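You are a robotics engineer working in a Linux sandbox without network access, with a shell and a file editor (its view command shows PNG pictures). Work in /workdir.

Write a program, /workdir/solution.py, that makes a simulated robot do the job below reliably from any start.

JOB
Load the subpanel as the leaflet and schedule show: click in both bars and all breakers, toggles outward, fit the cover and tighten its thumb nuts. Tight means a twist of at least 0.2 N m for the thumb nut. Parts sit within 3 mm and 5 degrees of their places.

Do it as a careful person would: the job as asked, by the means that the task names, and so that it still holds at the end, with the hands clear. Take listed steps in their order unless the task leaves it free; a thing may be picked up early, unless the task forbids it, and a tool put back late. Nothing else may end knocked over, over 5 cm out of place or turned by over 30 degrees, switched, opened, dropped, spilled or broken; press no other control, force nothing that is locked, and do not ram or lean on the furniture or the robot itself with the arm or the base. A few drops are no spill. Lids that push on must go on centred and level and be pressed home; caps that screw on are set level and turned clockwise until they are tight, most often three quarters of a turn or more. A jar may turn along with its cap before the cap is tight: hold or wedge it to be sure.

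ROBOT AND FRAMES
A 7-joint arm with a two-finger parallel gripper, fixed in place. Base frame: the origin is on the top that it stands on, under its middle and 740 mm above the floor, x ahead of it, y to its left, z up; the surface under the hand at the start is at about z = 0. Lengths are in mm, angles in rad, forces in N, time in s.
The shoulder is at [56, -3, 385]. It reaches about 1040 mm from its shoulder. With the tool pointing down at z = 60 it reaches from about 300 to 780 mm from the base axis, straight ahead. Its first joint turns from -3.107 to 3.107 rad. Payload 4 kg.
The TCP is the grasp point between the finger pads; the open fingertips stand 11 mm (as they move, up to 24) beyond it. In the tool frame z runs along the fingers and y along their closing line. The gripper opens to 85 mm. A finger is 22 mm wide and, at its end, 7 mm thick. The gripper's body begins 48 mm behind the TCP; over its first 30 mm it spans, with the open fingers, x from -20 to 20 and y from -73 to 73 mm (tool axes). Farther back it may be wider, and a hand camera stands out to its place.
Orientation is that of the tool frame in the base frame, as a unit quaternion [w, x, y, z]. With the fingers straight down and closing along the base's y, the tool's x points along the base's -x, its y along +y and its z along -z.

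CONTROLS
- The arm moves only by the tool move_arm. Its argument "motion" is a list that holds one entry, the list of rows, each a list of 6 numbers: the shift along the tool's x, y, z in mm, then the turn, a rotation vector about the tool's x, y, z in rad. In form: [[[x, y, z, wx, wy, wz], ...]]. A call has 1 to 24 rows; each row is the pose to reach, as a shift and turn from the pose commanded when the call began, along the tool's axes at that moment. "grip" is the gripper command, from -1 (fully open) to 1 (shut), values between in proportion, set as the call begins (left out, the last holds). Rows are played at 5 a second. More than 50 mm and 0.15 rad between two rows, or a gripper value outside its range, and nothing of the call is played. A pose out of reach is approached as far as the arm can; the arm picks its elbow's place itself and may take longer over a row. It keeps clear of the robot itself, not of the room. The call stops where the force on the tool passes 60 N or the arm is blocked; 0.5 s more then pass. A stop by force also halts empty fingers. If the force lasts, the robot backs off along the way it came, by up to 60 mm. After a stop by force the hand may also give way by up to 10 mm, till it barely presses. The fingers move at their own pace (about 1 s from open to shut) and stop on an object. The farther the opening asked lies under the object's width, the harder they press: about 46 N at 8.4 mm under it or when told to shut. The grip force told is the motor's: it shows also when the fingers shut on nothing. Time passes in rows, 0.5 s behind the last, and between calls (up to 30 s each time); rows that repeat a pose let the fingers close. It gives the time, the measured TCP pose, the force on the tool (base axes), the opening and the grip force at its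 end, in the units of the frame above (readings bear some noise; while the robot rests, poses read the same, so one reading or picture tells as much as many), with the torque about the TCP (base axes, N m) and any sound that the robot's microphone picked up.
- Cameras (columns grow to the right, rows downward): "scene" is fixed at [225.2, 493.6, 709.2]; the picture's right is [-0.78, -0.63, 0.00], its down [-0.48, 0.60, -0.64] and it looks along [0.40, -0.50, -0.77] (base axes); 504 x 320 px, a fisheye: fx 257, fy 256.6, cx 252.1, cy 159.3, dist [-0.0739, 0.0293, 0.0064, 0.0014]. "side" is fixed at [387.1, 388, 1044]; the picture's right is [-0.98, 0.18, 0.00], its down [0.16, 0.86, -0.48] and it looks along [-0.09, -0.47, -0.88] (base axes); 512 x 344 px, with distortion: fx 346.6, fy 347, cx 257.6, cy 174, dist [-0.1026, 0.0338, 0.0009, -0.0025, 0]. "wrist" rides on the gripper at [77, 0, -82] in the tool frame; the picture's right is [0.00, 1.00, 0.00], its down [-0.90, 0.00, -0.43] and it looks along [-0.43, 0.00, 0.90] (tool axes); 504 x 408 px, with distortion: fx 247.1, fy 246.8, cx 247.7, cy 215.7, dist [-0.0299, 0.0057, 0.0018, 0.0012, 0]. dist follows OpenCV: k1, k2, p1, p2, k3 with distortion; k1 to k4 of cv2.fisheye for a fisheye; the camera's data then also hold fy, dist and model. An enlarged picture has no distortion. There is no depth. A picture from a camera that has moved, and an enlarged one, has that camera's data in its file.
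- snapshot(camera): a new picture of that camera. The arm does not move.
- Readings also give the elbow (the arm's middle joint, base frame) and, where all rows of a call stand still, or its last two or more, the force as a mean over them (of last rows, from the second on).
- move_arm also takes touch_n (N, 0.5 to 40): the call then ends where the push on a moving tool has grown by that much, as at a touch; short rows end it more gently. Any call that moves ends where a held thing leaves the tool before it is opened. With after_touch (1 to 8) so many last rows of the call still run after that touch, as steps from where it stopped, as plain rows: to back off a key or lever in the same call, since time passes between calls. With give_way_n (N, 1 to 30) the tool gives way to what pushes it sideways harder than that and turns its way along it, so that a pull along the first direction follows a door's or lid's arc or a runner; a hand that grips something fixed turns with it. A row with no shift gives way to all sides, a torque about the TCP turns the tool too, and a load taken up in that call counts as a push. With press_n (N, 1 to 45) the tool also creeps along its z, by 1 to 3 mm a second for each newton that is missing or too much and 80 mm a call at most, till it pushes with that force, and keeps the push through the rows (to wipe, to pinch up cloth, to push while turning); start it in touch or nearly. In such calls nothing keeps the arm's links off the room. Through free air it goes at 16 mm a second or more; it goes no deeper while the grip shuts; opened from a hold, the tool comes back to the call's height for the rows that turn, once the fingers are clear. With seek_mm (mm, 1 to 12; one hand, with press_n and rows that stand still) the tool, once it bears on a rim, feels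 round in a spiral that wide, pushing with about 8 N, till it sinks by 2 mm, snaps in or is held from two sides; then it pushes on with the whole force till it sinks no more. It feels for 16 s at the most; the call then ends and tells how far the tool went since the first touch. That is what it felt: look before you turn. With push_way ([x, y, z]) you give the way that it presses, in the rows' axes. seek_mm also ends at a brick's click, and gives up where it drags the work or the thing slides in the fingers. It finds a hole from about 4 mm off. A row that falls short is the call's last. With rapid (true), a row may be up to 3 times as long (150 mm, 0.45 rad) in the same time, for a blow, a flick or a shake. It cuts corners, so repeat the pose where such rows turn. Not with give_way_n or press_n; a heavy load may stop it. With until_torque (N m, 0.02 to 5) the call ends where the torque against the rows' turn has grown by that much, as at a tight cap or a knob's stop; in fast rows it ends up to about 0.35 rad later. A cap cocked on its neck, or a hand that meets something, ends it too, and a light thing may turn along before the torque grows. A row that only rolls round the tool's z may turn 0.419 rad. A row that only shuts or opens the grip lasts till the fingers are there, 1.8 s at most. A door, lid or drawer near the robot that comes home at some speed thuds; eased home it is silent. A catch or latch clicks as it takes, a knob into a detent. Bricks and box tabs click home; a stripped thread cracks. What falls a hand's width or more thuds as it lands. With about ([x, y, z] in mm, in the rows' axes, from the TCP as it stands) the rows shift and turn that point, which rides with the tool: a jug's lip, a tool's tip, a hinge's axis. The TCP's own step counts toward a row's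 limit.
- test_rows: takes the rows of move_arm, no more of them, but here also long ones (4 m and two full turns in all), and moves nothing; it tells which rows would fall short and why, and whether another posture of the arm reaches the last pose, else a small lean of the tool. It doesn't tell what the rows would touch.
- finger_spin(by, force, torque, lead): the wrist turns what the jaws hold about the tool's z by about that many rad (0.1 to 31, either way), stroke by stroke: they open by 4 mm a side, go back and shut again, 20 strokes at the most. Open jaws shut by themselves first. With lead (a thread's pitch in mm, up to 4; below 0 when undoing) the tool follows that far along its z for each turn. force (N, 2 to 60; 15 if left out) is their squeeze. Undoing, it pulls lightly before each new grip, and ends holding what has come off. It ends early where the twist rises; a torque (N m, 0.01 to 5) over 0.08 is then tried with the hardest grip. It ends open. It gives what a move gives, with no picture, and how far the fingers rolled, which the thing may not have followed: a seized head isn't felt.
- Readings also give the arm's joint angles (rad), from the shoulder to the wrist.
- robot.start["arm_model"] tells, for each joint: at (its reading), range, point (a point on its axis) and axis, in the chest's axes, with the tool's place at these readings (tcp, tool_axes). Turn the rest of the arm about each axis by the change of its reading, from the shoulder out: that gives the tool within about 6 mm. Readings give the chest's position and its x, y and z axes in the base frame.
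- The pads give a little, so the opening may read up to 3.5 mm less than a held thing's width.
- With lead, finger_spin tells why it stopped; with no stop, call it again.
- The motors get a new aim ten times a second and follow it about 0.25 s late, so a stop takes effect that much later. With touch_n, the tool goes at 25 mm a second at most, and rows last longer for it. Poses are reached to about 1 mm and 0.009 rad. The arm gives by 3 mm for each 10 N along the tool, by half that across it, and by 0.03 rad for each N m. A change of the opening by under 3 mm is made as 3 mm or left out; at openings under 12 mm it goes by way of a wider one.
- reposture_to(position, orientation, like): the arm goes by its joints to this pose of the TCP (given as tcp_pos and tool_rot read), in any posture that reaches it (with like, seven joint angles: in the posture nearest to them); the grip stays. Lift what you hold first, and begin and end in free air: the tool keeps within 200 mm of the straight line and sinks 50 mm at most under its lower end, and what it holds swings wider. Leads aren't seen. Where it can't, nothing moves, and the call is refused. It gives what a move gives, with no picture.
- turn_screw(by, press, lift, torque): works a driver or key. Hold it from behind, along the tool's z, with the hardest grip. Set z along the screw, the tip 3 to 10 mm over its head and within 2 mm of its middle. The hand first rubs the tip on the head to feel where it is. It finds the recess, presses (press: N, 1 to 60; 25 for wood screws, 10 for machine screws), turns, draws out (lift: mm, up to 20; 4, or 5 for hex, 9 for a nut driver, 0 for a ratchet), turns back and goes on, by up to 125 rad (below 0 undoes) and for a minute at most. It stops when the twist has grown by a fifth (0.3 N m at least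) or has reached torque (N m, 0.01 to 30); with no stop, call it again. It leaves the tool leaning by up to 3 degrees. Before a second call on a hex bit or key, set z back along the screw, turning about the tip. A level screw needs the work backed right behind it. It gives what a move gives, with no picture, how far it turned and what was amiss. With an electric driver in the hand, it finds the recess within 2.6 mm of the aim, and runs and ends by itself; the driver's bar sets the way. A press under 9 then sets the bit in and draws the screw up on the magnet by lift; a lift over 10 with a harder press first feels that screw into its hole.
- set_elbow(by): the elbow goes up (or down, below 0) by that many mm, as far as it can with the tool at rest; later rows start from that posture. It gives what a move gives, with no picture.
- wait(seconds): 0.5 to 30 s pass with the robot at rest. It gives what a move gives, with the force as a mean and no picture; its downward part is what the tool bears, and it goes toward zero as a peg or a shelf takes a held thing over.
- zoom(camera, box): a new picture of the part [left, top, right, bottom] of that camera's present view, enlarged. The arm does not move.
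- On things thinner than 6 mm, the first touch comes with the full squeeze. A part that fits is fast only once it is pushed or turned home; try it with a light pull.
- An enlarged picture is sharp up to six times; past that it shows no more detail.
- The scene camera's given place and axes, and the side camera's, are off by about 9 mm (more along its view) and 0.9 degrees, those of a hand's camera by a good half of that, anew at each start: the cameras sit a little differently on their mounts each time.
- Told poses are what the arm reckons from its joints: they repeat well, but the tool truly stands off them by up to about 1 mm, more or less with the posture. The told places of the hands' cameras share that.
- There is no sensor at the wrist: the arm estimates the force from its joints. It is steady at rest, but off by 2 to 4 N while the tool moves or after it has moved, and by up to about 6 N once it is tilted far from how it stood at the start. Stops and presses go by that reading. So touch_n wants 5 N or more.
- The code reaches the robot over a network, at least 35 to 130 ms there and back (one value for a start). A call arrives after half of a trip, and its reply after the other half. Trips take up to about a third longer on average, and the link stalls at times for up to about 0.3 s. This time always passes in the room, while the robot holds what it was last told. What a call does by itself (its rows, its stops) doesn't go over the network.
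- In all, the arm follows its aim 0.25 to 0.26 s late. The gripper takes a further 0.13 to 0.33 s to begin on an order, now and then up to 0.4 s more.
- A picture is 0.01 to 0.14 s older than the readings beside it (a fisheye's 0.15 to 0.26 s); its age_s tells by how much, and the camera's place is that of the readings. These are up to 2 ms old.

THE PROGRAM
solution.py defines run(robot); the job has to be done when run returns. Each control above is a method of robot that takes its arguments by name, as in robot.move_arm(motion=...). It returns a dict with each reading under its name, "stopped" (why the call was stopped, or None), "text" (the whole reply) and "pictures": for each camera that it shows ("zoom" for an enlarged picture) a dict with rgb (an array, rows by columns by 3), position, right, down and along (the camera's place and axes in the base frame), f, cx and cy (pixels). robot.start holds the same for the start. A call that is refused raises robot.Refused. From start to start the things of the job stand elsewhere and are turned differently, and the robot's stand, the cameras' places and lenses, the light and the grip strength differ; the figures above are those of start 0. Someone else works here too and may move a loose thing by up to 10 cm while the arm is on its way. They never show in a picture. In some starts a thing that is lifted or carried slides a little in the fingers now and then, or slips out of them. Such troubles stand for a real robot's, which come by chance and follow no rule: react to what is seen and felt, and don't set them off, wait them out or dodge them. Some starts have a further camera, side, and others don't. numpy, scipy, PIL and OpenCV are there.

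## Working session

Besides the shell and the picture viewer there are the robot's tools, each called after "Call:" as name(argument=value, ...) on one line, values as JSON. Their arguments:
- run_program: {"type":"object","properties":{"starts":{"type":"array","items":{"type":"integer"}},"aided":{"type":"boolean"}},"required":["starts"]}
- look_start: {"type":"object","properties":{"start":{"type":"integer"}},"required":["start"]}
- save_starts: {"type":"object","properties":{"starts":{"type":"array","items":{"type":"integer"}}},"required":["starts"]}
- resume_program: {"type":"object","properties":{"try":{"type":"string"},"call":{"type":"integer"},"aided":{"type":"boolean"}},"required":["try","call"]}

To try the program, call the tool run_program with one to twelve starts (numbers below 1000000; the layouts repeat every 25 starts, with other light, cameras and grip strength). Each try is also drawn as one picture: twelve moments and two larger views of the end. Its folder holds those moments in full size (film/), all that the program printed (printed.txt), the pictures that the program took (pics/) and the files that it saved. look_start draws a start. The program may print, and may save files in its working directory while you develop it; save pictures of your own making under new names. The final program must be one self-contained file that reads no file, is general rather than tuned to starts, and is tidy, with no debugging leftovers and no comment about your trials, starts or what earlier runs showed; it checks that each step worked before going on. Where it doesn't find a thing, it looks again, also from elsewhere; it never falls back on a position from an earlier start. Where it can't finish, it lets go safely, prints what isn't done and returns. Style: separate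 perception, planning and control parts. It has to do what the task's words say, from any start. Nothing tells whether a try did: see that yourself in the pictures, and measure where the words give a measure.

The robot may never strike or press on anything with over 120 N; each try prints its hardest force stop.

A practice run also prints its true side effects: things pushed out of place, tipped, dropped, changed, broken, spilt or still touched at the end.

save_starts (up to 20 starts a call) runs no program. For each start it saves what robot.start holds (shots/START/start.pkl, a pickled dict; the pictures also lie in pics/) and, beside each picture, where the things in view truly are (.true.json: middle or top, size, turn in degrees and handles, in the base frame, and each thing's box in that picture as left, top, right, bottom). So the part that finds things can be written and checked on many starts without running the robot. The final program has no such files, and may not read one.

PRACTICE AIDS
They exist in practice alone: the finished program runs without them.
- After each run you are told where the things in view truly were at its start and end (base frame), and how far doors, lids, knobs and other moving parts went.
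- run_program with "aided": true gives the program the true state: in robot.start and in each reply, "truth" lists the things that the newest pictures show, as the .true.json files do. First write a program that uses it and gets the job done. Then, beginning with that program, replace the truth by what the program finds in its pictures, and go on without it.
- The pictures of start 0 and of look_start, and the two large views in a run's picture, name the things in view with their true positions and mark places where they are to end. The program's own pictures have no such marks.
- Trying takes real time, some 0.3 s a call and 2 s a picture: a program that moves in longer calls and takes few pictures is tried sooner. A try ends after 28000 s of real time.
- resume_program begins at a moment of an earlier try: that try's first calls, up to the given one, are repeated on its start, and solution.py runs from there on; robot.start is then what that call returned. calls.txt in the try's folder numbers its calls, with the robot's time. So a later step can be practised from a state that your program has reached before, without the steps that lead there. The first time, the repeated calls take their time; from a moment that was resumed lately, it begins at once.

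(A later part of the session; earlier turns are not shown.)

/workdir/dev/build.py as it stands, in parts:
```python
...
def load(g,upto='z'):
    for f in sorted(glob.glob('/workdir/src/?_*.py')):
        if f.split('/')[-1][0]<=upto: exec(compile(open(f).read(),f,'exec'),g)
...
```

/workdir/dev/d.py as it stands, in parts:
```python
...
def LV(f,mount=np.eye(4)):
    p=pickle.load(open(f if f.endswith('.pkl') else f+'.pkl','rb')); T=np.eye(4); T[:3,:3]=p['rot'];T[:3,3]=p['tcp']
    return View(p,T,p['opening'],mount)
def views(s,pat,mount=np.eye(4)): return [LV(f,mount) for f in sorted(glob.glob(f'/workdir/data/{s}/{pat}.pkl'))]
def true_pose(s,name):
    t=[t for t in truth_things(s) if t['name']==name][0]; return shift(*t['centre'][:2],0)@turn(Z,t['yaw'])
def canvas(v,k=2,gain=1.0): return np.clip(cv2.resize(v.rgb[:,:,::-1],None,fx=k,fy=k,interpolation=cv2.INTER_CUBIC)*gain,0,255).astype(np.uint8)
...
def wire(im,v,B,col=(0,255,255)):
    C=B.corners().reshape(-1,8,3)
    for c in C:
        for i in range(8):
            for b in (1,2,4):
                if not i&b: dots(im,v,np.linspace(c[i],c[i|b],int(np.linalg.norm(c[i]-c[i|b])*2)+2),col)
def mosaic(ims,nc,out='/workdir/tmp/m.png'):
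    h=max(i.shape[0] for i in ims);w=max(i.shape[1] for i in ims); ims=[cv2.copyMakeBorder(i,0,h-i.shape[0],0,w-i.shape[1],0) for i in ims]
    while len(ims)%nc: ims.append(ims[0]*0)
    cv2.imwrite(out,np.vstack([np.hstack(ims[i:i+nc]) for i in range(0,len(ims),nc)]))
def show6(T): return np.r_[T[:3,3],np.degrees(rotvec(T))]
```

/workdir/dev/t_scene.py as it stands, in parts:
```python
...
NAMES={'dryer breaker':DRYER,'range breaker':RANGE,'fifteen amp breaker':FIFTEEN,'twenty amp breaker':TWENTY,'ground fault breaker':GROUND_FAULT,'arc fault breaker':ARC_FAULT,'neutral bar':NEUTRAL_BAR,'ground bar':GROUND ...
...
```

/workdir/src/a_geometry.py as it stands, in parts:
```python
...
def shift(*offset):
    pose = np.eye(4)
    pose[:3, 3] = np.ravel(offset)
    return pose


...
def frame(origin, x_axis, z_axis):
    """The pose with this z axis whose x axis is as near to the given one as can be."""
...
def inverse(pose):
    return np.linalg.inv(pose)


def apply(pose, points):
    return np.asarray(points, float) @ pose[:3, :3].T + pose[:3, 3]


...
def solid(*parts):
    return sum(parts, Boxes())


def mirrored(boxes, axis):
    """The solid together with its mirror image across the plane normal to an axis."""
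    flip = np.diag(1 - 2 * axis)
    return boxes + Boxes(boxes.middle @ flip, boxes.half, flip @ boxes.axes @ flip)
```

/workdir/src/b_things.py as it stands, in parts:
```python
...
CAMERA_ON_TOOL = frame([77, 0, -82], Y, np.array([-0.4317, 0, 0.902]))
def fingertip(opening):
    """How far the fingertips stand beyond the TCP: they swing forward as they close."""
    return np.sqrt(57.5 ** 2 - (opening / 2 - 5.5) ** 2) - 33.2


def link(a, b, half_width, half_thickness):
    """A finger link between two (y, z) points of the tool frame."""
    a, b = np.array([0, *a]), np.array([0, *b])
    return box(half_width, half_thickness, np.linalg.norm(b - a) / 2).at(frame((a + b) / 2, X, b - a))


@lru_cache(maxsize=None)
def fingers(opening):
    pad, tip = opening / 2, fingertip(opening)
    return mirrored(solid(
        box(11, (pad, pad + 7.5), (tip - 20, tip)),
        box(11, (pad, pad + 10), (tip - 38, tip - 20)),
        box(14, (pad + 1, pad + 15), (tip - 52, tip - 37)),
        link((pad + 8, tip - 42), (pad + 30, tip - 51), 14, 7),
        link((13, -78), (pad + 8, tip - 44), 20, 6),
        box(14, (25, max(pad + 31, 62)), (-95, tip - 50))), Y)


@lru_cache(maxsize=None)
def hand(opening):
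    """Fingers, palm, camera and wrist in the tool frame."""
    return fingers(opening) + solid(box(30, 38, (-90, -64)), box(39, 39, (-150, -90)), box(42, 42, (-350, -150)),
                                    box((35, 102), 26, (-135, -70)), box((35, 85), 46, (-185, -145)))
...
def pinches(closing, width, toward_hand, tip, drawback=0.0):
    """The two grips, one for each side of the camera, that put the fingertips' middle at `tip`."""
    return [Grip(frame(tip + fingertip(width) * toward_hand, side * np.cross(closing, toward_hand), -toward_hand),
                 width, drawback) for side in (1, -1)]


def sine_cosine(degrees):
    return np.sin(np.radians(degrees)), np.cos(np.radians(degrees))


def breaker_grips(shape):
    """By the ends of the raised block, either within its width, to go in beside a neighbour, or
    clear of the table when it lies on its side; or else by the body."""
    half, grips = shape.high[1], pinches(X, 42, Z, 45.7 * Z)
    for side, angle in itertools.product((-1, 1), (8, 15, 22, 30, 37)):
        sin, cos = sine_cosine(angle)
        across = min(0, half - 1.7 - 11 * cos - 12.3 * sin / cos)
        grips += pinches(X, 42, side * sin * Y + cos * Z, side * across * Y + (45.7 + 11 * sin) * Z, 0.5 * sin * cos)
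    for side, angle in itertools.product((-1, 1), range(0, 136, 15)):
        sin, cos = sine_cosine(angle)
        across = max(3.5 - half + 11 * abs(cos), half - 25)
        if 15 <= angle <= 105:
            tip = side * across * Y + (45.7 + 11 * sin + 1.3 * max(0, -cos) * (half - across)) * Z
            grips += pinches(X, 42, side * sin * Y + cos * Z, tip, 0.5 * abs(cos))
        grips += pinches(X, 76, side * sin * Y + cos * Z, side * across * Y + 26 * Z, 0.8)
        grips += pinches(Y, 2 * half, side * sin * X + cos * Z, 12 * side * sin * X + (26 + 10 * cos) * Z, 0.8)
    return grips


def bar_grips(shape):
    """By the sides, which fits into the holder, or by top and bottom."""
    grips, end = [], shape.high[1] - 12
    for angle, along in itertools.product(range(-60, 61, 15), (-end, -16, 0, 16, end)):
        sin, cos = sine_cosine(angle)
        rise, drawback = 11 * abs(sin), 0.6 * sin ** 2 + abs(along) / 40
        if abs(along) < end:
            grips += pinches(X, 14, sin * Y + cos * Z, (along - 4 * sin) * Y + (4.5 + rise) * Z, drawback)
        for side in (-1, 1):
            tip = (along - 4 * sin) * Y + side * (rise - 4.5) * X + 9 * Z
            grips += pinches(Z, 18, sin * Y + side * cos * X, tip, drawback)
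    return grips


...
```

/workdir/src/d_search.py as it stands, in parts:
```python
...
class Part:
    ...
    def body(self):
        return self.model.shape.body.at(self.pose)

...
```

```bash
cd /workdir; cat dev/lib.py dev/d.py dev/build.py dev/t_plan.py dev/t_scene.py dev/t_fail.py dev/t_cal.py dev/t_big.py; cat solution.py
```

```text
import numpy as np, cv2, pickle, time
from scipy.spatial.transform import Rotation as Rot
np.set_printoptions(precision=2,suppress=True,linewidth=200)
def unit(v):
    v=np.asarray(v,float); return v/np.linalg.norm(v)
def R_of(r):
    q=r['tool_rot']; return Rot.from_quat([q[1],q[2],q[3],q[0]]).as_matrix()
def quat(R):
    q=Rot.from_matrix(R).as_quat(); return [float(q[3]),float(q[0]),float(q[1]),float(q[2])]
def rot(axis,deg):
    return Rot.from_rotvec(unit(axis)*np.radians(deg)).as_matrix()
def frame(z,x):
    z=unit(z); x=unit(np.asarray(x,float)-z*np.dot(x,z)); return np.column_stack([x,np.cross(z,x),z])
def down(yaw):
    "tool down, camera side (tool x) pointing to direction yaw"
    a=np.radians(yaw); return frame([0,0,-1],[np.cos(a),np.sin(a),0])
CAM_P=np.array([77,0,-82.]); CAM_R=np.array([[0,1,0],[-.902,0,-.4317],[-.4317,0,.902]]).T
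class Arm:
    def __init__(s,robot):
        s.r=robot; s.take(robot.start); s.p=s.pos.copy(); s.R=s.rot.copy(); s.n=0
    def take(s,r):
        if 'tcp_pos' in r:
            s.last=r; s.pos=np.array(r['tcp_pos'],float); s.rot=R_of(r)
        if 'truth' in r: s.truth=r['truth']
        return r
    def show(s,tag='',q=False):
        r=s.last
        extra=[l.replace("the force on the tool changed by as much as was asked; the commanded pose now lies on the row's line, as far along as the tool got","touch")[:250] for l in r['text'].split('\n') if not l.startswith(('time','tcp_pos','tool_rot','ft_force','torque','opening','finger_force','joint','elbow','chest','mean f'))]
        f=lambda v,n=1:' '.join(f'{x:.{n}f}' for x in v)
        print(f"[{tag}] t={r['time']} p={f(s.pos)} e={f(s.pos-s.p)} re={f(np.degrees(Rot.from_matrix(s.rot@s.R.T).as_rotvec()))} F={f(r['ft_force'])} T={f(r['torque'],2)} op={r['opening']} gf={r['finger_force']}",f(r['joint angles'],2) if q else '',*extra)
    def rows(s,poses,step=45,ang=0.14):
        out=[];p0,R0=s.p,s.R
        for p,R in poses:
            p=np.asarray(p,float)
            rv=Rot.from_matrix(R0.T@R).as_rotvec()
            n=max(1,int(np.ceil(max(np.linalg.norm(p-p0)/step,np.linalg.norm(rv)/ang))))
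            for i in range(1,n+1):
                out.append((p0+(p-p0)*i/n,R0@Rot.from_rotvec(rv*i/n).as_matrix()))
            p0,R0=p,R
        return out
    def play(s,rows,**kw):
        for i in range(0,len(rows),20):
            ch=rows[i:i+20]
            m=[[float(v) for v in np.r_[s.R.T@(p-s.p),Rot.from_matrix(s.R.T@R).as_rotvec()]] for p,R in ch]
            r=s.take(s.r.move_arm(motion=[m],**kw))
            s.p,s.R=ch[-1]
            if r['stopped'] or 'press_n' in kw or 'give_way_n' in kw:
                s.p,s.R=s.pos.copy(),s.rot.copy()
                if r['stopped']: break
        return r
    def go(s,p=None,R=None,step=45,ang=0.14,hold=0,**kw):
        p=s.p if p is None else np.asarray(p,float); R=s.R if R is None else R
        rows=s.rows([(p,R)],step,ang); rows+= [rows[-1]]*hold
        return s.play(rows,**kw)
    def grip(s,mm,hold=0):
        return s.go(grip=float(np.clip(1-2*mm/85,-1,1)),hold=hold)
    def repost(s,p,R,like=None):
        kw={} if like is None else {'like':[float(v) for v in like]}
        r=s.take(s.r.reposture_to(position=[float(v) for v in p],orientation=quat(R),**kw)); s.p=np.array(p,float); s.R=R
        return r
    def look(s,target,eye,up=(0,0,1)):
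        a=unit(np.array(target,float)-eye); right=unit(np.cross(a,up)); dn=np.cross(a,right)
        R=np.column_stack([right,dn,a])@CAM_R.T
        return np.array(eye,float)-R@CAM_P,R
    def snap(s,cam='wrist',tag=None):
        r=s.take(s.r.snapshot(camera=cam)); p=r['pictures'][cam]; s.save(p,tag,cam); return p
    def zoom(s,box,cam='wrist',tag=None):
        r=s.take(s.r.zoom(camera=cam,box=[float(v) for v in box])); p=r['pictures']['zoom']; s.save(p,tag,cam); return p
    def save(s,p,tag,cam):
        if tag:
            d=dict(p); d['tcp']=s.pos; d['rot']=s.rot; d['cam']=cam; d['truth']=getattr(s,'truth',None); d['opening']=s.last['opening']
            pickle.dump(d,open(f'{tag}.pkl','wb')); cv2.imwrite(f'{tag}.png',p['rgb'][:,:,::-1])
    def zoom_at(s,pic,P,size,cam='wrist',tag=None):
        u,v=project(pic,P); h,w=pic['rgb'].shape[:2]
        a=size/2; b=a*h/w
        u=np.clip(u,a,w-a); v=np.clip(v,b,h-b)
        return s.zoom([u-a,v-b,u+a,v+b],cam,tag)
def project(pic,P):
    P=np.asarray(P,float); d=P-pic['position']
    x=d@pic['right'];y=d@pic['down'];z=d@pic['along']
    x=x/z;y=y/z
    k=pic.get('dist')
    if k is not None:
        r2=x*x+y*y
        if pic['model']=='fisheye':
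            r=np.sqrt(r2)+1e-12; t=np.arctan(r); s=t*(1+k[0]*t**2+k[1]*t**4+k[2]*t**6+k[3]*t**8)/r; x=x*s;y=y*s
        else:
            s=1+k[0]*r2+k[1]*r2**2+k[4]*r2**3
            x,y=x*s+2*k[2]*x*y+k[3]*(r2+2*x*x), y*s+k[2]*(r2+2*y*y)+2*k[3]*x*y
    return np.stack([pic['f']*x+pic['cx'],pic.get('fy',pic['f'])*y+pic['cy']],-1)

# ---- kinematics (zero pose screws)
JP=np.array([[60,0,256.5],[60,-5.4,384.8],[60,-11.8,595.2],[60,-5.4,805.6],[60,1.0,1014],[60,1.2,1119.9],[60,1.3,1287.4]])
JA=np.array([[0,0,1],[0,1,0],[0,0,-1],[0,1,0],[0,0,-1],[0,1,0],[0,0,-1.]])
T0=np.array([60,1.3,1429.4]); X0=np.diag([-1,-1,1.])
LO=np.array([-3.054,-2.199,-3.054,.035,-3.054,-2.042,-3.054]);HI=np.array([3.054,2.199,3.054,2.531,3.054,2.042,3.054])
def _r(a,t):
    K=np.array([[0,-a[2],a[1]],[a[2],0,-a[0]],[-a[1],a[0],0]]); return np.eye(3)+np.sin(t)*K+(1-np.cos(t))*K@K
def fk(q):
    R=np.eye(3);t=np.zeros(3);P=[];A=[]
    for i in range(7):
        P.append(R@JP[i]+t);A.append(R@JA[i]); Ri=_r(JA[i],q[i]); t=t+R@(JP[i]-Ri@JP[i]); R=R@Ri
    return R@T0+t,R@X0,np.array(P),np.array(A)
def ik(p,R,q0,n=60,m=0.03):
    q=np.array(q0,float)
    for it in range(n):
        t,X,P,A=fk(q); e=np.r_[(p-t)/300,Rot.from_matrix(R@X.T).as_rotvec()]
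        J=np.vstack([np.cross(A,t-P).T/300,A.T])
        if np.linalg.norm(e)<1e-3 and it>0: return q,True
        dq=J.T@np.linalg.solve(J@J.T+1e-3*np.eye(6),e); dq*=min(1,0.4/np.abs(dq).max())
        q=np.clip(q+dq,LO+m,HI-m)
    return q,False
def best_q(p,R):
    w=p-R[:,2]*309.5; a=np.arctan2(w[1],w[0]-60); out=[]
    for q7 in(-2,0,2):
      for q5,q6 in((0,1),(0,-1),(1.3,1),(-1.3,1)):
        q,ok=ik(p,R,[a,.5,0,1.6,q5,q6,q7])
        if ok: out.append((abs(q[2])*2+max(0,abs(q[4])-1.5)+max(0,abs(q[6])-2.2)*2+(q[1]<-.6)*5,q))
    return min(out,key=lambda o:o[0])[1] if out else None

SH=np.array([60,0,384.8]); L1,L2,L3=420.8,314.3,309.5
def aik(p,R):
    w=p-R[:,2]*L3-SH; r=np.hypot(w[0],w[1]); d=np.linalg.norm(w); q1=np.arctan2(w[1],w[0])
    c=(d*d-L1*L1-L2*L2)/(2*L1*L2)
    q4=np.arccos(np.clip(c,-1,1)); q2=np.arctan2(r,w[2])-np.arctan2(L2*np.sin(q4),L1+L2*np.cos(q4))
    M=(_r([0,0,1],q1)@_r([0,1,0],q2+q4)).T@R@X0
    q6=np.arccos(M[2,2]); a=np.arctan2(M[1,2],M[0,2]); b=np.arctan2(M[2,1],-M[2,0])
    return np.array([q1,q2,0,q4,-a,q6,-b])
def jmove(a,p,R,**kw):
    q0=np.array(a.last['joint angles']); q1=aik(p,R); S=np.linspace(0,1,200)
    F=[fk(q0+(q1-q0)*s)[:2] for s in S]
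    e0=a.p-F[0][0]; e1=p-F[-1][0]
    c=np.r_[0,np.cumsum([max(np.linalg.norm(F[i+1][0]-F[i][0])/46,np.linalg.norm(Rot.from_matrix(F[i][1].T@F[i+1][1]).as_rotvec())/.135) for i in range(199)])]
    n=int(np.ceil(c[-1])); rows=[]
    for s in np.interp(np.arange(1,n+1)/n*c[-1],c,S):
        t,X=fk(q0+(q1-q0)*s)[:2]; rows.append((t+e0*(1-s)+e1*s,X))
    rows[-1]=(p,R); r=a.play(rows,**kw); print('want',q1,'n',n); return r
import sys,pickle,glob,json,time; sys.path.insert(0,'/workdir/dev')
import build; build.load(globals())
from layouts import things as truth_things
np.set_printoptions(precision=2,suppress=True,linewidth=200)
STARTS=sorted(int(d.split('/')[-1]) for d in glob.glob('/workdir/data/*'))
def LV(f,mount=np.eye(4)):
    p=pickle.load(open(f if f.endswith('.pkl') else f+'.pkl','rb')); T=np.eye(4); T[:3,:3]=p['rot'];T[:3,3]=p['tcp']
    return View(p,T,p['opening'],mount)
def views(s,pat,mount=np.eye(4)): return [LV(f,mount) for f in sorted(glob.glob(f'/workdir/data/{s}/{pat}.pkl'))]
def true_pose(s,name):
    t=[t for t in truth_things(s) if t['name']==name][0]; return shift(*t['centre'][:2],0)@turn(Z,t['yaw'])
def canvas(v,k=2,gain=1.0): return np.clip(cv2.resize(v.rgb[:,:,::-1],None,fx=k,fy=k,interpolation=cv2.INTER_CUBIC)*gain,0,255).astype(np.uint8)
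def dots(im,v,P,col=(0,255,0),r=0):
    k=im.shape[1]/v.size[0]
    for u,w in np.round((v.project(P)+.5)*k-.5).astype(int):
        if 0<=u<im.shape[1] and 0<=w<im.shape[0]: im[max(w-r,0):w+r+1,max(u-r,0):u+r+1]=col
def draw(im,v,shape,pose,col=(0,255,0),r=0):
    ok=~shape.body.grown(-.15).hide(shape.sharp,apply(inverse(pose),v.eye)); dots(im,v,apply(pose,shape.points[ok]),col,r)
def wire(im,v,B,col=(0,255,255)):
    C=B.corners().reshape(-1,8,3)
    for c in C:
        for i in range(8):
            for b in (1,2,4):
                if not i&b: dots(im,v,np.linspace(c[i],c[i|b],int(np.linalg.norm(c[i]-c[i|b])*2)+2),col)
def mosaic(ims,nc,out='/workdir/tmp/m.png'):
    h=max(i.shape[0] for i in ims);w=max(i.shape[1] for i in ims); ims=[cv2.copyMakeBorder(i,0,h-i.shape[0],0,w-i.shape[1],0) for i in ims]
    while len(ims)%nc: ims.append(ims[0]*0)
    cv2.imwrite(out,np.vstack([np.hstack(ims[i:i+nc]) for i in range(0,len(ims),nc)]))
def show6(T): return np.r_[T[:3,3],np.degrees(rotvec(T))]
import glob,sys
def source(upto='z'):
    return ''.join(open(f).read() for f in sorted(glob.glob('/workdir/src/?_*.py')) if f.split('/')[-1][0]<=upto)
def load(g,upto='z'):
    for f in sorted(glob.glob('/workdir/src/?_*.py')):
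        if f.split('/')[-1][0]<=upto: exec(compile(open(f).read(),f,'exec'),g)
if __name__=='__main__':
    s=source().rstrip()+'\n'
    if len(sys.argv)>1: s+='\n\n'+open(sys.argv[1]).read()
    open('/workdir/solution.py','w').write(s); compile(s,'solution.py','exec'); print(len(s.split('\n')),'lines')
from d import *
from t_scene import NAMES
B=pickle.load(open('tmp/big.pkl','rb'))
def truth_scene(s,flip=0):
    sc=Scene(None); sc.panel=true_pose(s,'subpanel'); sc.boards={LEAFLET:B[s]['leaf'] if s in B else sc.panel@shift(0,215,0),SCHEDULE_BOARD:sc.panel@shift(-375,272,0)}
    for t in truth_things(s):
        if t['name'] not in NAMES: continue
        k=NAMES[t['name']]; m=k.model; r=m.rests[0 if t['tilt']<45 else 1 if m in BARS else 1+flip]
        yaw=t['yaw']+(180*flip if m in BARS else 0)
        sc.loose.append(Part(m,shift(*t['centre'][:2],0)@turn(Z,yaw)@r,1,{k:0}))
    return sc
def chain(tr,pose):
    out=[]
    for i in range(5):
        g=tr.grips(pose)
        if not g: return out+['FAIL'],pose
        g,c=g[0]; p,last=tr.targets(g,g)[0]; t=lambda T:int(round(np.degrees(np.arccos(-(T@g.pose)[2,2]))))
        out.append(f"{g.width:.0f}:{t(pose)}>{t(p)}"); pose=p
        if last: return out,pose
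if __name__=='__main__':
  for s in (list(map(int,sys.argv[1:])) or range(25)):
    sc=truth_scene(s); out=[]; t0=time.time()
    for pl in PLACES:
        if pl.kind is THUMB_NUT: sc.loose.append(Part(KNOB,sc.panel@shift(400,180,0),1,{THUMB_NUT:0}))
        c=[p for p in sc.loose if p.kind is pl.kind]
        if not c: out.append('-'); continue
        p=min(c,key=lambda p:grip_costs(p.pose,p.model.grips,sc.solids(p)).min()); tr=Transfer(sc,p,pl); ch,pose=chain(tr,p.pose); out.append(','.join(map(str,ch)))
        sc.loose.remove(p); p.pose=tr.goals[0]; sc.fitted.append(p)
    print(s,round(time.time()-t0),' '.join(out))
from d import *
M=pickle.load(open('tmp/cal.pkl','rb'))
NAMES={'dryer breaker':DRYER,'range breaker':RANGE,'fifteen amp breaker':FIFTEEN,'twenty amp breaker':TWENTY,'ground fault breaker':GROUND_FAULT,'arc fault breaker':ARC_FAULT,'neutral bar':NEUTRAL_BAR,'ground bar':GROUND_BAR,'panel cover':PANEL_COVER}
def report(sc,tr):
    out=[];left=list(sc.loose); lo=9
    for t in tr:
        if t['name'] not in NAMES: continue
        p=min(sc.loose,key=lambda p:np.linalg.norm(p.middle[:2]-t['centre'][:2])); e=np.linalg.norm(p.middle-t['centre'])
        if e>30: out.append(f"MISS {t['name']} {t['centre']}"); continue
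        if p in left: left.remove(p)
        lo=min(lo,p.score)
        if p.kind is not NAMES[t['name']] or e>4 or (abs(p.pose[2,2])<.5)!=(t['tilt']>45): out.append(f"BAD {t['name']} as {p.kind.name} e={e:.0f} s={p.score:.2f} up={p.pose[2,:3].round()}")
    print('   lo',round(lo,2),*out,'| extra',*[f"{p.kind.name[:6]}:{p.score:.2f}@{apply(inverse(sc.panel),p.middle)[:2].round()}" for p in left])
if __name__=='__main__':
  for s in (list(map(int,sys.argv[1:])) or STARTS):
    m,T=M[s]; V=views(s,'r?',m)+views(s,'p?',m); t0=time.time(); sc=Scene(table_shade(V[:7])); sc.panel=T; sc.find_boards(V); t1=time.time()
    sc.search(V,*REACH,[PLATE,ONE_POLE,LONG,SHORT,KNOB]); t2=time.time(); g=sc.track(V)
    print(s,len(sc.boards),round(t1-t0,1),round(t2-t1,1),round(time.time()-t2,1),'gone',len(g)); report(sc,truth_things(s))
from t_plan import *
def plot(sc,part,tag):
    im=np.full((400,400,3),255,np.uint8); c=apply(inverse(sc.panel),part.middle)
    for B,col in((sc.solids(part),(0,0,0)),(part.body,(0,0,255))):
        for C in B.at(inverse(sc.panel)).corners().reshape(-1,8,3):
            P=((C[:,:2]-c[:2])*[1,-1]+200).astype(np.int32); cv2.polylines(im,[cv2.convexHull(P)],True,col,1)
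    b=(apply(inverse(sc.panel),SHOULDER)[:2]-c[:2])*[1,-1]; cv2.arrowedLine(im,(200,200),tuple((200+unit(b)*150).astype(int)),(0,200,0),1); cv2.putText(im,f'{tag} r={np.linalg.norm(b):.0f} z={c[2]:.0f}',(4,16),0,.6,(255,0,0),2); im[-1]=0; im[:,-1]=0
    return im
ims=[]
for s in (list(map(int,sys.argv[1:])) or range(25)):
    sc=truth_scene(s)
    for pl in PLACES[:-2]:
        c=[p for p in sc.loose if p.kind is pl.kind]
        if not c: print(s,'none',pl.kind.name); continue
        k=[grip_costs(p.pose,p.model.grips,sc.solids(p)).min() for p in c]; p=c[int(np.argmin(k))]
        if np.isinf(min(k)): ims.append(plot(sc,p,f'{s} {pl.kind.name[:7]}'))
        sc.loose.remove(p); p.pose=sc.panel@pl.pose; sc.fitted.append(p)
print(len(ims)); mosaic(ims,5)
from d import *
P=panel_shape(); print(len(P.points)); M={}
for s in STARTS:
    V=views(s,'z?'); T=true_pose(s,'subpanel'); t0=time.time()
    m,f=calibrate(P,shift(6,-5,0)@T@turn(Z,1),V); t0=time.time()-t0
    each=[show6(inverse(f.pose)@fit(P,f.pose,[v],freedom([10*X,10*Y,10*Z],[10*Z]),1.2).pose)[[0,1,2,5]] for v in V]
    print(s,show6(m),round(f.score,2),show6(inverse(T)@f.pose)[[0,1,5]],'sd',np.std(each,0),round(t0,2)); M[s]=(m,f.pose)
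pickle.dump(M,open('/workdir/tmp/cal.pkl','wb'))
ims=[]
for v in V[:2]:
    im=canvas(v); draw(im,v,Shape(P.body,1.5,drawn=P.drawn),f.pose); wire(im,v,v.fingers); ims.append(im)
mosaic(ims,2)
from d import *
M=pickle.load(open('tmp/cal.pkl','rb')); I=np.eye(4); B={}
for s in STARTS:
    m,T=M[s]; V=views(s,'r?'); t0=time.time(); tab=table_shade(V)
    pm=PlanMap(V,tab,(-450,-850),(950,950),5.); c=pm.match(PANEL,I,3); t1=time.time()-t0
    out=f"{s} {t1:.1f}s panel {[round(float(f.score),2) for f in c]} {show6(inverse(T)@c[0].pose)[[0,1,5]].round()}"
    B[s]={}
    for v in V: v.remount(m)
    t0=time.time(); known=STAND+box(145,125,(0,66)).at(T); y=bearing(T[:3,0])
    for n,S,r in(('cover',COVER,10),('leaf',LEAFLET,30),('sched',SCHEDULE_BOARD,30)):
        pm=PlanMap(V,tab,(-450,-850),(950,950),5.,known)
        c=pm.match(S,I,5,(-180,180) if n=='cover' else (y-20,y+20)); F=[fit(S,f.pose,best_views(V,S,f.pose,known),FLAT,r,known) for f in c]; i=int(np.argmax([f.score+g.score for f,g in zip(F,c)])); B[s][n]=F[i].pose
        if n!='cover': out+=f" | {n} #{i} {c[i].score:.2f} {[round(float(f.score+g.score),2) for f,g in zip(F,c)][:5]} {show6(inverse(T)@F[i].pose)[[0,1,5]].round()}"
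        known=known+S.body.at(F[i].pose)
    print(out.replace('np.float64',''),round(time.time()-t0,1))
pickle.dump(B,open('tmp/big.pkl','wb'))
import sys; sys.path.insert(0,'/workdir/dev')
from lib import *
def view(eye,yaw):
    a=np.radians(yaw); up=np.array([np.cos(a),np.sin(a),0]); al=np.array([0,0,-1.]); right=np.cross(al,up)
    R=np.column_stack([right,-up,al])@np.linalg.inv(CAM_R); u,_,vt=np.linalg.svd(R); R=u@vt
    return np.array(eye,float)-R@CAM_P,R
def run(robot):
    sys.stdout=open("log.txt","w",buffering=1)
    a=Arm(robot); t0=time.time()
    a.go(p=[*a.p[:2],400])
    azs=[-105,-70,-35,0,35,70,105]
    if a.p[1]>0: azs=azs[::-1]
    T={}
    for az in azs:
        c,s=np.cos(np.radians(az)),np.sin(np.radians(az))
        jmove(a,*view([60+450*c,450*s,500],az)); a.show(f'r{az}',True); a.snap(tag=f'r{azs.index(az) if azs[0]<0 else 6-azs.index(az)}')
        for t in a.truth if isinstance(a.truth,list) else a.truth['things']: T[(t['name'],tuple(np.round(t['centre'],-1)))]=t
    pan=[t for t in T.values() if t['name']=='subpanel'][0]; c=np.array(pan['centre']); az=np.degrees(np.arctan2(c[1],c[0]-60))
    for i,d in enumerate((-80,-150,80,150)):
        u=np.array([np.cos(np.radians(az+d)),np.sin(np.radians(az+d))]); o=np.array([np.cos(np.radians(az)),np.sin(np.radians(az))])
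        jmove(a,*view([*(c[:2]-u*50+o*(20 if abs(d)<90 else -60)),380],az+d)); a.show(f'p{d}',True); p=a.snap(tag=f'p{i}'); a.zoom_at(p,c,290,tag=f'z{i}')
    print(time.time()-t0)
```

```bash
cd /workdir; ls; ls runs; ls shots | head -30; ls shots/0 shots/0/pics 2>/dev/null; python - <<'E'
import json,glob
f=sorted(glob.glob('/workdir/shots/0/**/*.true.json',recursive=True))
print(f)
d=json.load(open(f[0]))
print(type(d))
for t in (d if isinstance(d,list) else d.get('things',d)): print(t)
E
```

```text
data
dev
pics
runs
shots
solution.py
src
start0
tmp
003_start8
004_start8
005_start8
006_start8
007_start8
008_start8
009_start8
010_start8
011_start8
012_start8
013_start8
014_start0
014_start13
014_start4
015_start1
015_start11
015_start15
015_start18
015_start2
015_start20
015_start22
015_start3
015_start5
015_start6
015_start7
015_start8
0
1
10
11
12
13
14
15
16
17
18
19
2
20
21
22
23
24
3
4
5
6
7
8
9
shots/0:
pics
start.pkl

shots/0/pics:
000_scene.json
000_scene.png
000_scene.true.json
000_side.json
000_side.png
000_side.true.json
000_wrist.json
000_wrist.png
000_wrist.true.json
['/workdir/shots/0/pics/000_scene.true.json', '/workdir/shots/0/pics/000_side.true.json', '/workdir/shots/0/pics/000_wrist.true.json']
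<class 'dict'>
{'name': 'subpanel', 'centre': [189.0, -269.0, 42.0], 'size': [290.0, 250.0, 84.0], 'yaw': -134.0, 'tilt': 0, 'foot_top_z': [0.0, 84.0], 'box': [339, 122, 420, 195]}
{'name': 'panel cover', 'centre': [-114.0, -476.0, 9.0], 'size': [290.0, 250.0, 18.0], 'yaw': -161.0, 'tilt': 0, 'foot_top_z': [0.0, 18.0], 'box': [417, 138, 473, 202]}
{'name': 'neutral bar', 'centre': [151.0, -709.0, 7.0], 'size': [14.0, 140.0, 18.0], 'yaw': -55.0, 'tilt': 90, 'foot_top_z': [0.0, 14.0], 'box': [398, 109, 421, 117]}
{'name': 'ground bar', 'centre': [150.0, -606.0, 9.0], 'size': [14.0, 90.0, 18.0], 'yaw': -62.0, 'tilt': 0, 'foot_top_z': [0.0, 18.0], 'box': [398, 119, 414, 126]}
{'name': 'dryer breaker', 'centre': [521.0, -146.0, 25.0], 'size': [76.0, 50.0, 68.0], 'yaw': -44.0, 'tilt': 90, 'foot_top_z': [0.0, 50.0], 'box': [285, 122, 306, 146]}
{'name': 'fifteen amp breaker', 'centre': [222.0, 45.0, 12.0], 'size': [76.0, 25.0, 68.0], 'yaw': -141.0, 'tilt': 90, 'foot_top_z': [0.0, 25.0], 'box': [328, 203, 355, 226]}
{'name': 'ground fault breaker', 'centre': [167.0, -35.0, 34.0], 'size': [76.0, 25.0, 68.0], 'yaw': -137.0, 'tilt': 0, 'foot_top_z': [0.0, 68.0], 'box': [354, 194, 380, 211]}
{'name': 'fifteen amp breaker', 'centre': [666.0, -42.0, 12.0], 'size': [76.0, 25.0, 68.0], 'yaw': -61.0, 'tilt': 90, 'foot_top_z': [0.0, 25.0], 'box': [239, 125, 257, 143]}
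{'name': 'fifteen amp breaker', 'centre': [456.0, -41.0, 12.0], 'size': [76.0, 25.0, 68.0], 'yaw': 80.0, 'tilt': 90, 'foot_top_z': [0.0, 25.0], 'box': [286, 153, 310, 175]}
{'name': 'ground fault breaker', 'centre': [439.0, -201.0, 12.0], 'size': [76.0, 25.0, 68.0], 'yaw': -20.0, 'tilt': 90, 'foot_top_z': [0.0, 25.0], 'box': [309, 129, 330, 150]}
{'name': 'twenty amp breaker', 'centre': [518.0, 168.0, 12.0], 'size': [76.0, 25.0, 68.0], 'yaw': 100.0, 'tilt': 90, 'foot_top_z': [0.0, 25.0], 'box': [232, 181, 257, 207]}
{'name': 'arc fault breaker', 'centre': [592.0, 98.0, 12.0], 'size': [76.0, 25.0, 68.0], 'yaw': 166.0, 'tilt': 90, 'foot_top_z': [0.0, 25.0], 'box': [231, 154, 255, 177]}
{'name': 'twenty amp breaker', 'centre': [414.0, 47.0, 12.0], 'size': [76.0, 25.0, 68.0], 'yaw': -48.0, 'tilt': 90, 'foot_top_z': [0.0, 25.0], 'box': [280, 173, 303, 197]}
{'name': 'range breaker', 'centre': [551.0, 1.0, 25.0], 'size': [76.0, 50.0, 68.0], 'yaw': -46.0, 'tilt': 90, 'foot_top_z': [0.0, 50.0], 'box': [256, 140, 276, 166]}
{'name': 'arc fault breaker', 'centre': [217.0, 169.0, 12.0], 'size': [76.0, 25.0, 68.0], 'yaw': -138.0, 'tilt': 90, 'foot_top_z': [0.0, 25.0], 'box': [308, 233, 338, 258]}
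{'name': 'twenty amp breaker', 'centre': [326.0, -86.0, 12.0], 'size': [76.0, 25.0, 68.0], 'yaw': 126.0, 'tilt': 90, 'foot_top_z': [0.0, 25.0], 'box': [324, 162, 345, 183]}
```

View /workdir/start0/pics/000_scene.png

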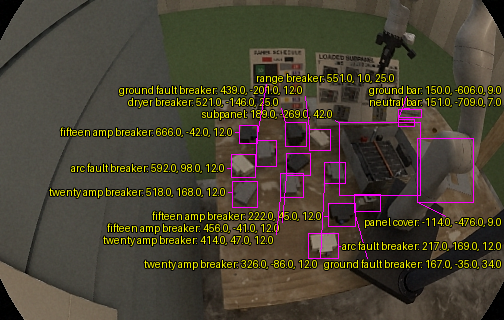

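View /workdir/start0/pics/000_side.png

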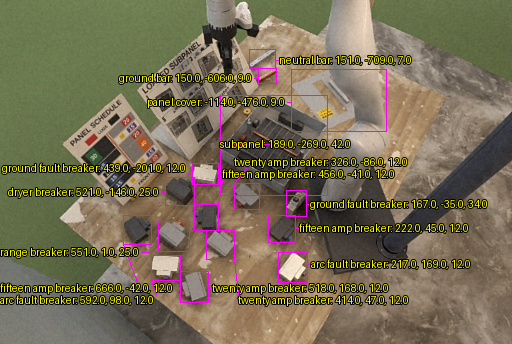

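```bash
cd /workdir; cat dev/layouts.py; ls runs/008_start8 | head -60; cd dev; time python t_scene.py 0 1 2 3 2>&1 | tail; cd ..; time python dev/t_scene.py 0 1 2 3
```

```text
import json,glob,numpy as np,cv2
def things(s):
    T={}
    for f in glob.glob(f'/workdir/shots/{s}/pics/*.true.json'):
        for t in json.load(open(f))['things']: T[(t['name'],tuple(t['centre']))]=t
    return list(T.values())
if __name__=='__main__':
    ims=[]
    for s in range(25):
        im=np.full((400,300,3),255,np.uint8); f=lambda x,y:(int((x+350)/4),int(200-y/4.4))
        f=lambda x,y:(int((x+350)/4.2),int(200-y/4.2))
        for t in things(s):
            c=np.array(t['centre']);sz=t['size'];a=np.radians(t['yaw'])
            if 'breaker' in t['name'] and t['tilt']>45: sz=[76,68]
            R=np.array([[np.cos(a),-np.sin(a)],[np.sin(a),np.cos(a)]])
            P=np.array([[1,1],[1,-1],[-1,-1],[-1,1]])*np.array(sz[:2])/2@R.T+c[:2]
            col=(0,0,0) if 'breaker' in t['name'] else (0,0,255) if 'bar' in t['name'] else (255,0,0) if 'cover' in t['name'] else (0,150,0)
            cv2.polylines(im,[np.array([f(*p) for p in P])],True,col,1 if t['tilt']>45 else 2)
        cv2.circle(im,f(60,0),15,(128,128,128),-1); cv2.putText(im,f'{s} n={len(things(s))}',(4,16),0,.6,(0,0,0),1); im[-1]=0;im[:,-1]=0
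        ims.append(im)
    while len(ims)%7: ims.append(im*0+255)
    cv2.imwrite('/workdir/tmp/lay.png',np.vstack([np.hstack(ims[i:i+7]) for i in range(0,len(ims),7)]))
above.pkl
above.png
after.pkl
after.png
afterz.pkl
afterz.png
calls.txt
film
film.png
held.pkl
held.png
held2.pkl
held2.png
in.pkl
in.png
op0.pkl
op0.png
op14.pkl
op14.png
op26.pkl
op26.png
op42.pkl
op42.png
op60.pkl
op60.png
op85.pkl
op85.png
pics
printed.txt
solution.py
Traceback (most recent call last):
  File "/workdir/dev/t_scene.py", line 2, in <module>
    M=pickle.load(open('tmp/cal.pkl','rb'))
                  ~~~~^^^^^^^^^^^^^^^^^^^^
FileNotFoundError: [Errno 2] No such file or directory: 'tmp/cal.pkl'
0 2 3.2 7.6 0.5 gone 0
   lo 0.48 BAD ground fault breaker as 20 A breaker e=1 s=0.48 up=[0. 0. 1.] | extra neutra:0.36@[-639. -226.] ground:0.33@[263. 195.] thumb :0.79@[439. 140.] thumb :0.77@[ 70. 165.]
1 2 3.3 7.0 0.4 gone 0
   lo 0.45 | extra thumb :0.77@[286. 281.] thumb :0.71@[382. 152.]
2 2 3.0 7.7 0.4 gone 0
   lo 0.33 BAD neutral bar as neutral bar e=2 s=0.56 up=[0. 0. 1.] BAD ground bar as ground bar e=4 s=0.63 up=[-1.  0.  0.] MISS twenty amp breaker [197.0, 616.0, 12.0] | extra thumb :0.48@[134. 167.] thumb :0.46@[280. 241.]
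3 2 3.0 7.4 0.4 gone 0
   lo 0.41 BAD ground fault breaker as 20 A breaker e=2 s=0.41 up=[0. 0. 1.] | extra neutra:0.38@[  56. -134.] thumb :0.73@[367. 203.] thumb :0.69@[-47. 173.]
real	0m0.403s
user	0m0.559s
sys	0m0.036s

real	0m44.450s
user	0m45.406s
sys	0m1.665s
```

```bash
cd /workdir; python - <<'E'
import re
s=open('src/b_things.py').read()
old=s[s.index("@lru_cache(maxsize=None)\ndef fingers"):s.index("@lru_cache(maxsize=None)\ndef hand")]
new='''@lru_cache(maxsize=None)
def fingers(opening):
    pad, tip = opening / 2, fingertip(opening)
    swing = np.arccos((pad - 5.5) / 57.5) - 0.98
    knuckle = (30.6 + 31.8 * np.cos(swing), 31.8 * np.sin(swing) - 83.3)
    return mirrored(solid(
        box(11, (pad, pad + 7.5), (tip - 20, tip)),
        box(11, (pad, pad + 10), (tip - 38, tip - 20)),
        box(14, (pad + 1, pad + 15), (tip - 52, tip - 37)),
        link((pad + 8, tip - 42), (pad + 30, tip - 51), 14, 7),
        link((13, -78), (pad + 8, tip - 44), 20, 6),
        link((pad + 26, tip - 49), knuckle, 14, 8),
        box(14, (25, knuckle[0] + 7), (-95, knuckle[1] + 5))), Y)


'''
s=s.replace(old,new)
open('src/b_things.py','w').write(s)
E
cat > dev/t_hand.py <<'E'
from d import *
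ims=[]
for n in ('op0','op26','op60','op85'):
    v=LV(f'runs/008_start8/{n}'); im=canvas(v,1.5,1.6); wire(im,v,fingers(v.opening).at(v.tool)); ims.append(im[200:])
mosaic(ims,2)
import pickle
for s in range(0,25,3):
    st=pickle.load(open(f'shots/{s}/start.pkl','rb')); p=st['pictures']['wrist']; q=st['tool_rot']; T=shift(st['tcp_pos']); T[:3,:3]=Rotation.from_quat([*q[1:],q[0]]).as_matrix()
    print(s,show6(inverse(CAMERA_ON_TOOL)@inverse(T)@frame(p['position'],np.array(p['right']),p['along'])),p['rgb'].shape,p['f'],p['cx'],p['cy'],st['tcp_pos'])
from t_scene import NAMES
P=np.array([apply(inverse(true_pose(s,'subpanel')),t['centre']) for s in range(25) for t in truth_things(s) if t['name'] in NAMES and 'cover' not in t['name']])
print(np.percentile(P,[0,2,10,90,98,100],axis=0))
print(np.array([apply(inverse(true_pose(s,'subpanel')),SHOULDER)[:2] for s in range(25)]).round().T)
E
python dev/t_hand.py
```

```text
0 [-0.5   0.42  1.2   0.1   0.05 -0.05] (408, 504, 3) 247.1 247.7 215.7 [325.0, -389.0, 313.3]
3 [-0.7  -0.16  0.81  0.18 -0.03  0.01] (408, 504, 3) 247.1 247.7 215.7 [247.2, 484.0, 292.7]
6 [ 0.2   0.45  0.82  0.17  0.04 -0.01] (408, 504, 3) 247.1 247.7 215.7 [543.6, -3.0, 281.8]
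9 [ 0.75 -0.46  0.32  0.17 -0.09  0.02] (408, 504, 3) 247.1 247.7 215.7 [543.7, 10.3, 302.5]
12 [-0.79 -0.39  0.59  0.03 -0.03  0.02] (408, 504, 3) 247.1 247.7 215.7 [233.6, 360.3, 326.6]
15 [ 0.1   0.42  1.36  0.17 -0.02 -0.05] (408, 504, 3) 247.1 247.7 215.7 [500.9, -200.0, 310.2]
18 [-0.1  -0.7   0.77  0.22  0.03  0.04] (408, 504, 3) 247.1 247.7 215.7 [102.9, 448.1, 284.8]
21 [ 0.95 -0.68  0.77  0.15 -0.06  0.02] (408, 504, 3) 247.1 247.7 215.7 [543.5, 22.2, 299.6]
24 [ 0.5  -0.49  0.7   0.15  0.03  0.  ] (408, 504, 3) 247.1 247.7 215.7 [544.7, 1.3, 338.7]
[[-560.   -316.78    7.  ]
 [-543.   -271.05    7.  ]
 [-485.1  -199.06    7.  ]
 [ 250.2   206.95   25.  ]
 [ 461.3   300.06   34.  ]
 [ 539.93  394.54   34.  ]]
[[-104.   64.  144.   46.  250.  100.  145.  139.  100.   91.  150.    6.  152.  250.  251.  144.  200.  250.  250.   53.  137.  150.  187.  188.  130.]
 [-280. -222. -238. -232. -250. -250. -224. -249. -250. -216. -250. -299. -245. -250. -217. -260. -250. -250. -250. -236. -231. -250. -239. -234. -222.]]
```

View /workdir/tmp/m.png

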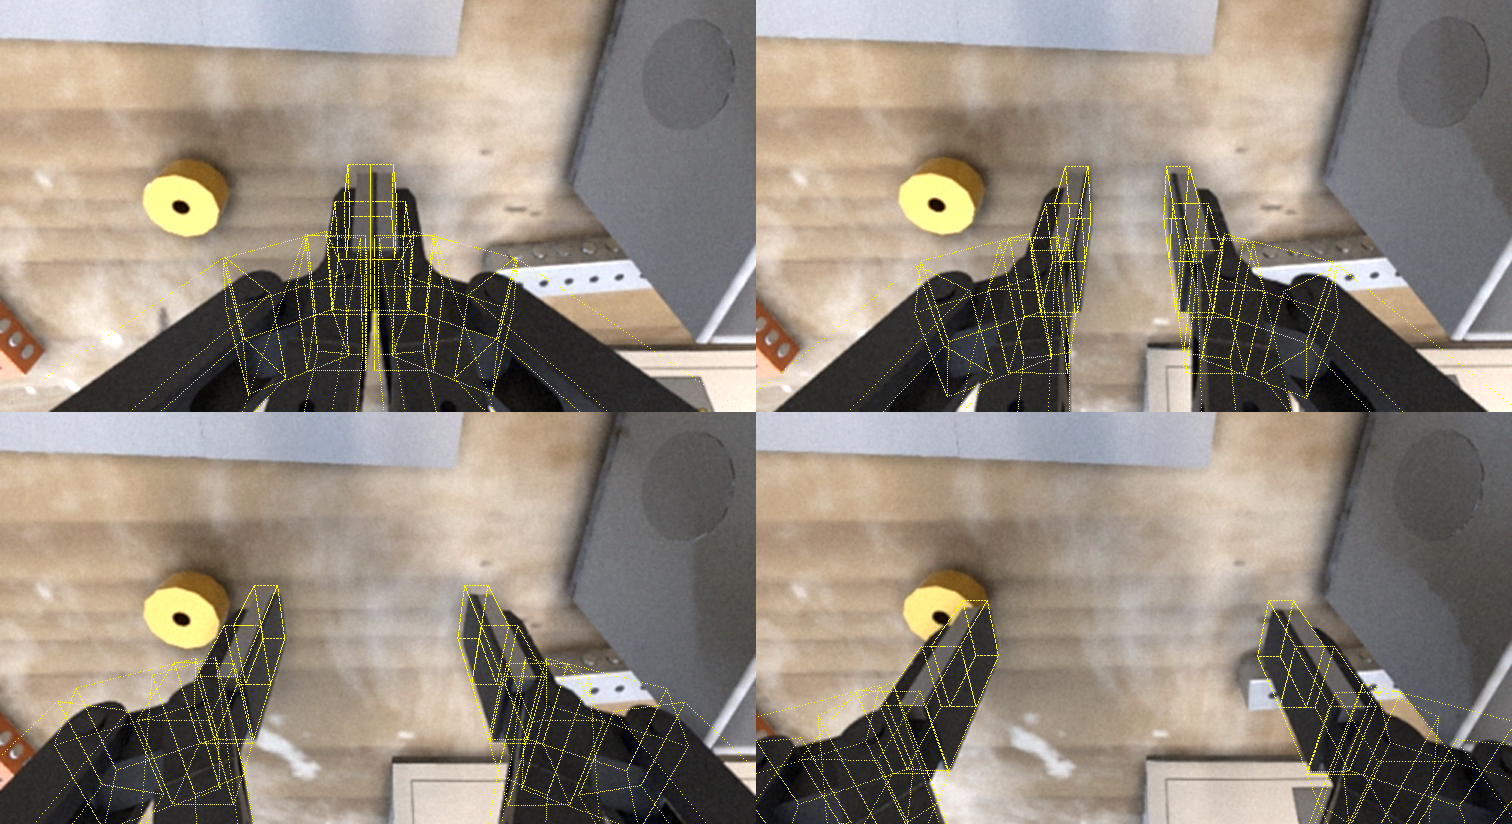

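```bash
cd /workdir; python - <<'E'
s=open('src/b_things.py').read()
s=s.replace("""        box(11, (pad, pad + 7.5), (tip - 20, tip)),
        box(11, (pad, pad + 10), (tip - 38, tip - 20)),""","""        box(11, (pad, pad + 7.5), (tip - 15, tip)),
        box(11, (pad, pad + 13), (tip - 38, tip - 15)),""")
s=s.replace("link((pad + 26, tip - 49), knuckle, 14, 8)","link((pad + 26, tip - 51), knuckle, 14, 7)")
s=s.replace("""26 + 10 * cos) * Z, 0.8)
    return grips""","""26 + 10 * cos) * Z, 0.8)
    for side, end, angle in itertools.product((-1, 1), (-1, 1), range(0, 76, 15)):
        sin, cos = sine_cosine(angle)
        tip = end * (23 + 11 * cos) * X + side * max(3.5 - half + 11 * sin, half - 25) * Y + 22 * Z
        grips += pinches(Z, 44, end * sin * X + side * cos * Y, tip, 1.2)
    return grips""")
s=s.replace("""clear of the table when it lies on its side; or else by the body.\"\"\"""","""clear of the table when it lies on its side; or else by the body or a shoulder.\"\"\"""")
s=s.replace("""        if abs(along) < end:
            grips += pinches(X, 14, sin * Y + cos * Z, (along - 4 * sin) * Y + (4.5 + rise) * Z, drawback)
""","""        grips += pinches(X, 14, sin * Y + cos * Z, (along - 4 * sin) * Y + (4.5 + rise) * Z, drawback)
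""")
open('src/b_things.py','w').write(s)
E
cat > dev/t1.py <<'E'
from d import *
for s in (0,3):
  print(np.array([show6(inverse(CAMERA_ON_TOOL)@inverse(v.tool)@v.told) for v in views(s,'r?')+views(s,'p?')]))
E
python dev/t1.py; time python dev/t_fail.py
```

```text
[[-1.01 -0.48  1.09  0.02  0.   -0.05]
 [-0.37 -0.39  0.79  0.09 -0.04 -0.  ]
 [ 0.12 -1.37  0.89  0.07  0.04 -0.08]
 [ 0.31 -0.69  1.15  0.08 -0.03  0.04]
 [ 0.84 -0.58  0.45  0.11 -0.04 -0.13]
 [ 0.88 -0.4   0.97  0.08 -0.12  0.01]
 [ 0.78  0.92  1.03  0.18 -0.05 -0.06]
 [-0.66  0.18  1.01  0.07  0.07  0.01]
 [ 0.27  0.49  0.73  0.11  0.   -0.07]
 [ 0.83 -0.81  1.11  0.02 -0.04 -0.12]
 [ 0.93  0.4   1.16  0.17 -0.02 -0.03]]
[[-0.34 -0.93  1.17  0.08  0.08  0.07]
 [ 0.02 -0.89  0.89  0.12  0.13  0.11]
 [ 0.67 -0.9   1.03 -0.07  0.09  0.08]
 [ 1.1  -0.69  0.65 -0.05  0.03 -0.04]
 [ 0.53  0.13  0.94  0.01 -0.    0.1 ]
 [ 0.07  0.56  0.82  0.02 -0.12  0.02]
 [-0.42  0.72  1.11  0.07 -0.1  -0.04]
 [ 0.09 -0.85  0.89  0.03  0.1  -0.09]
 [-0.85 -0.56  1.22  0.13  0.06 -0.04]
 [ 0.03  0.55  0.91  0.   -0.05  0.07]
 [-0.67  0.04  1.15  0.21 -0.03  0.03]]
6
real	0m2.730s
user	0m2.854s
sys	0m0.051s
```

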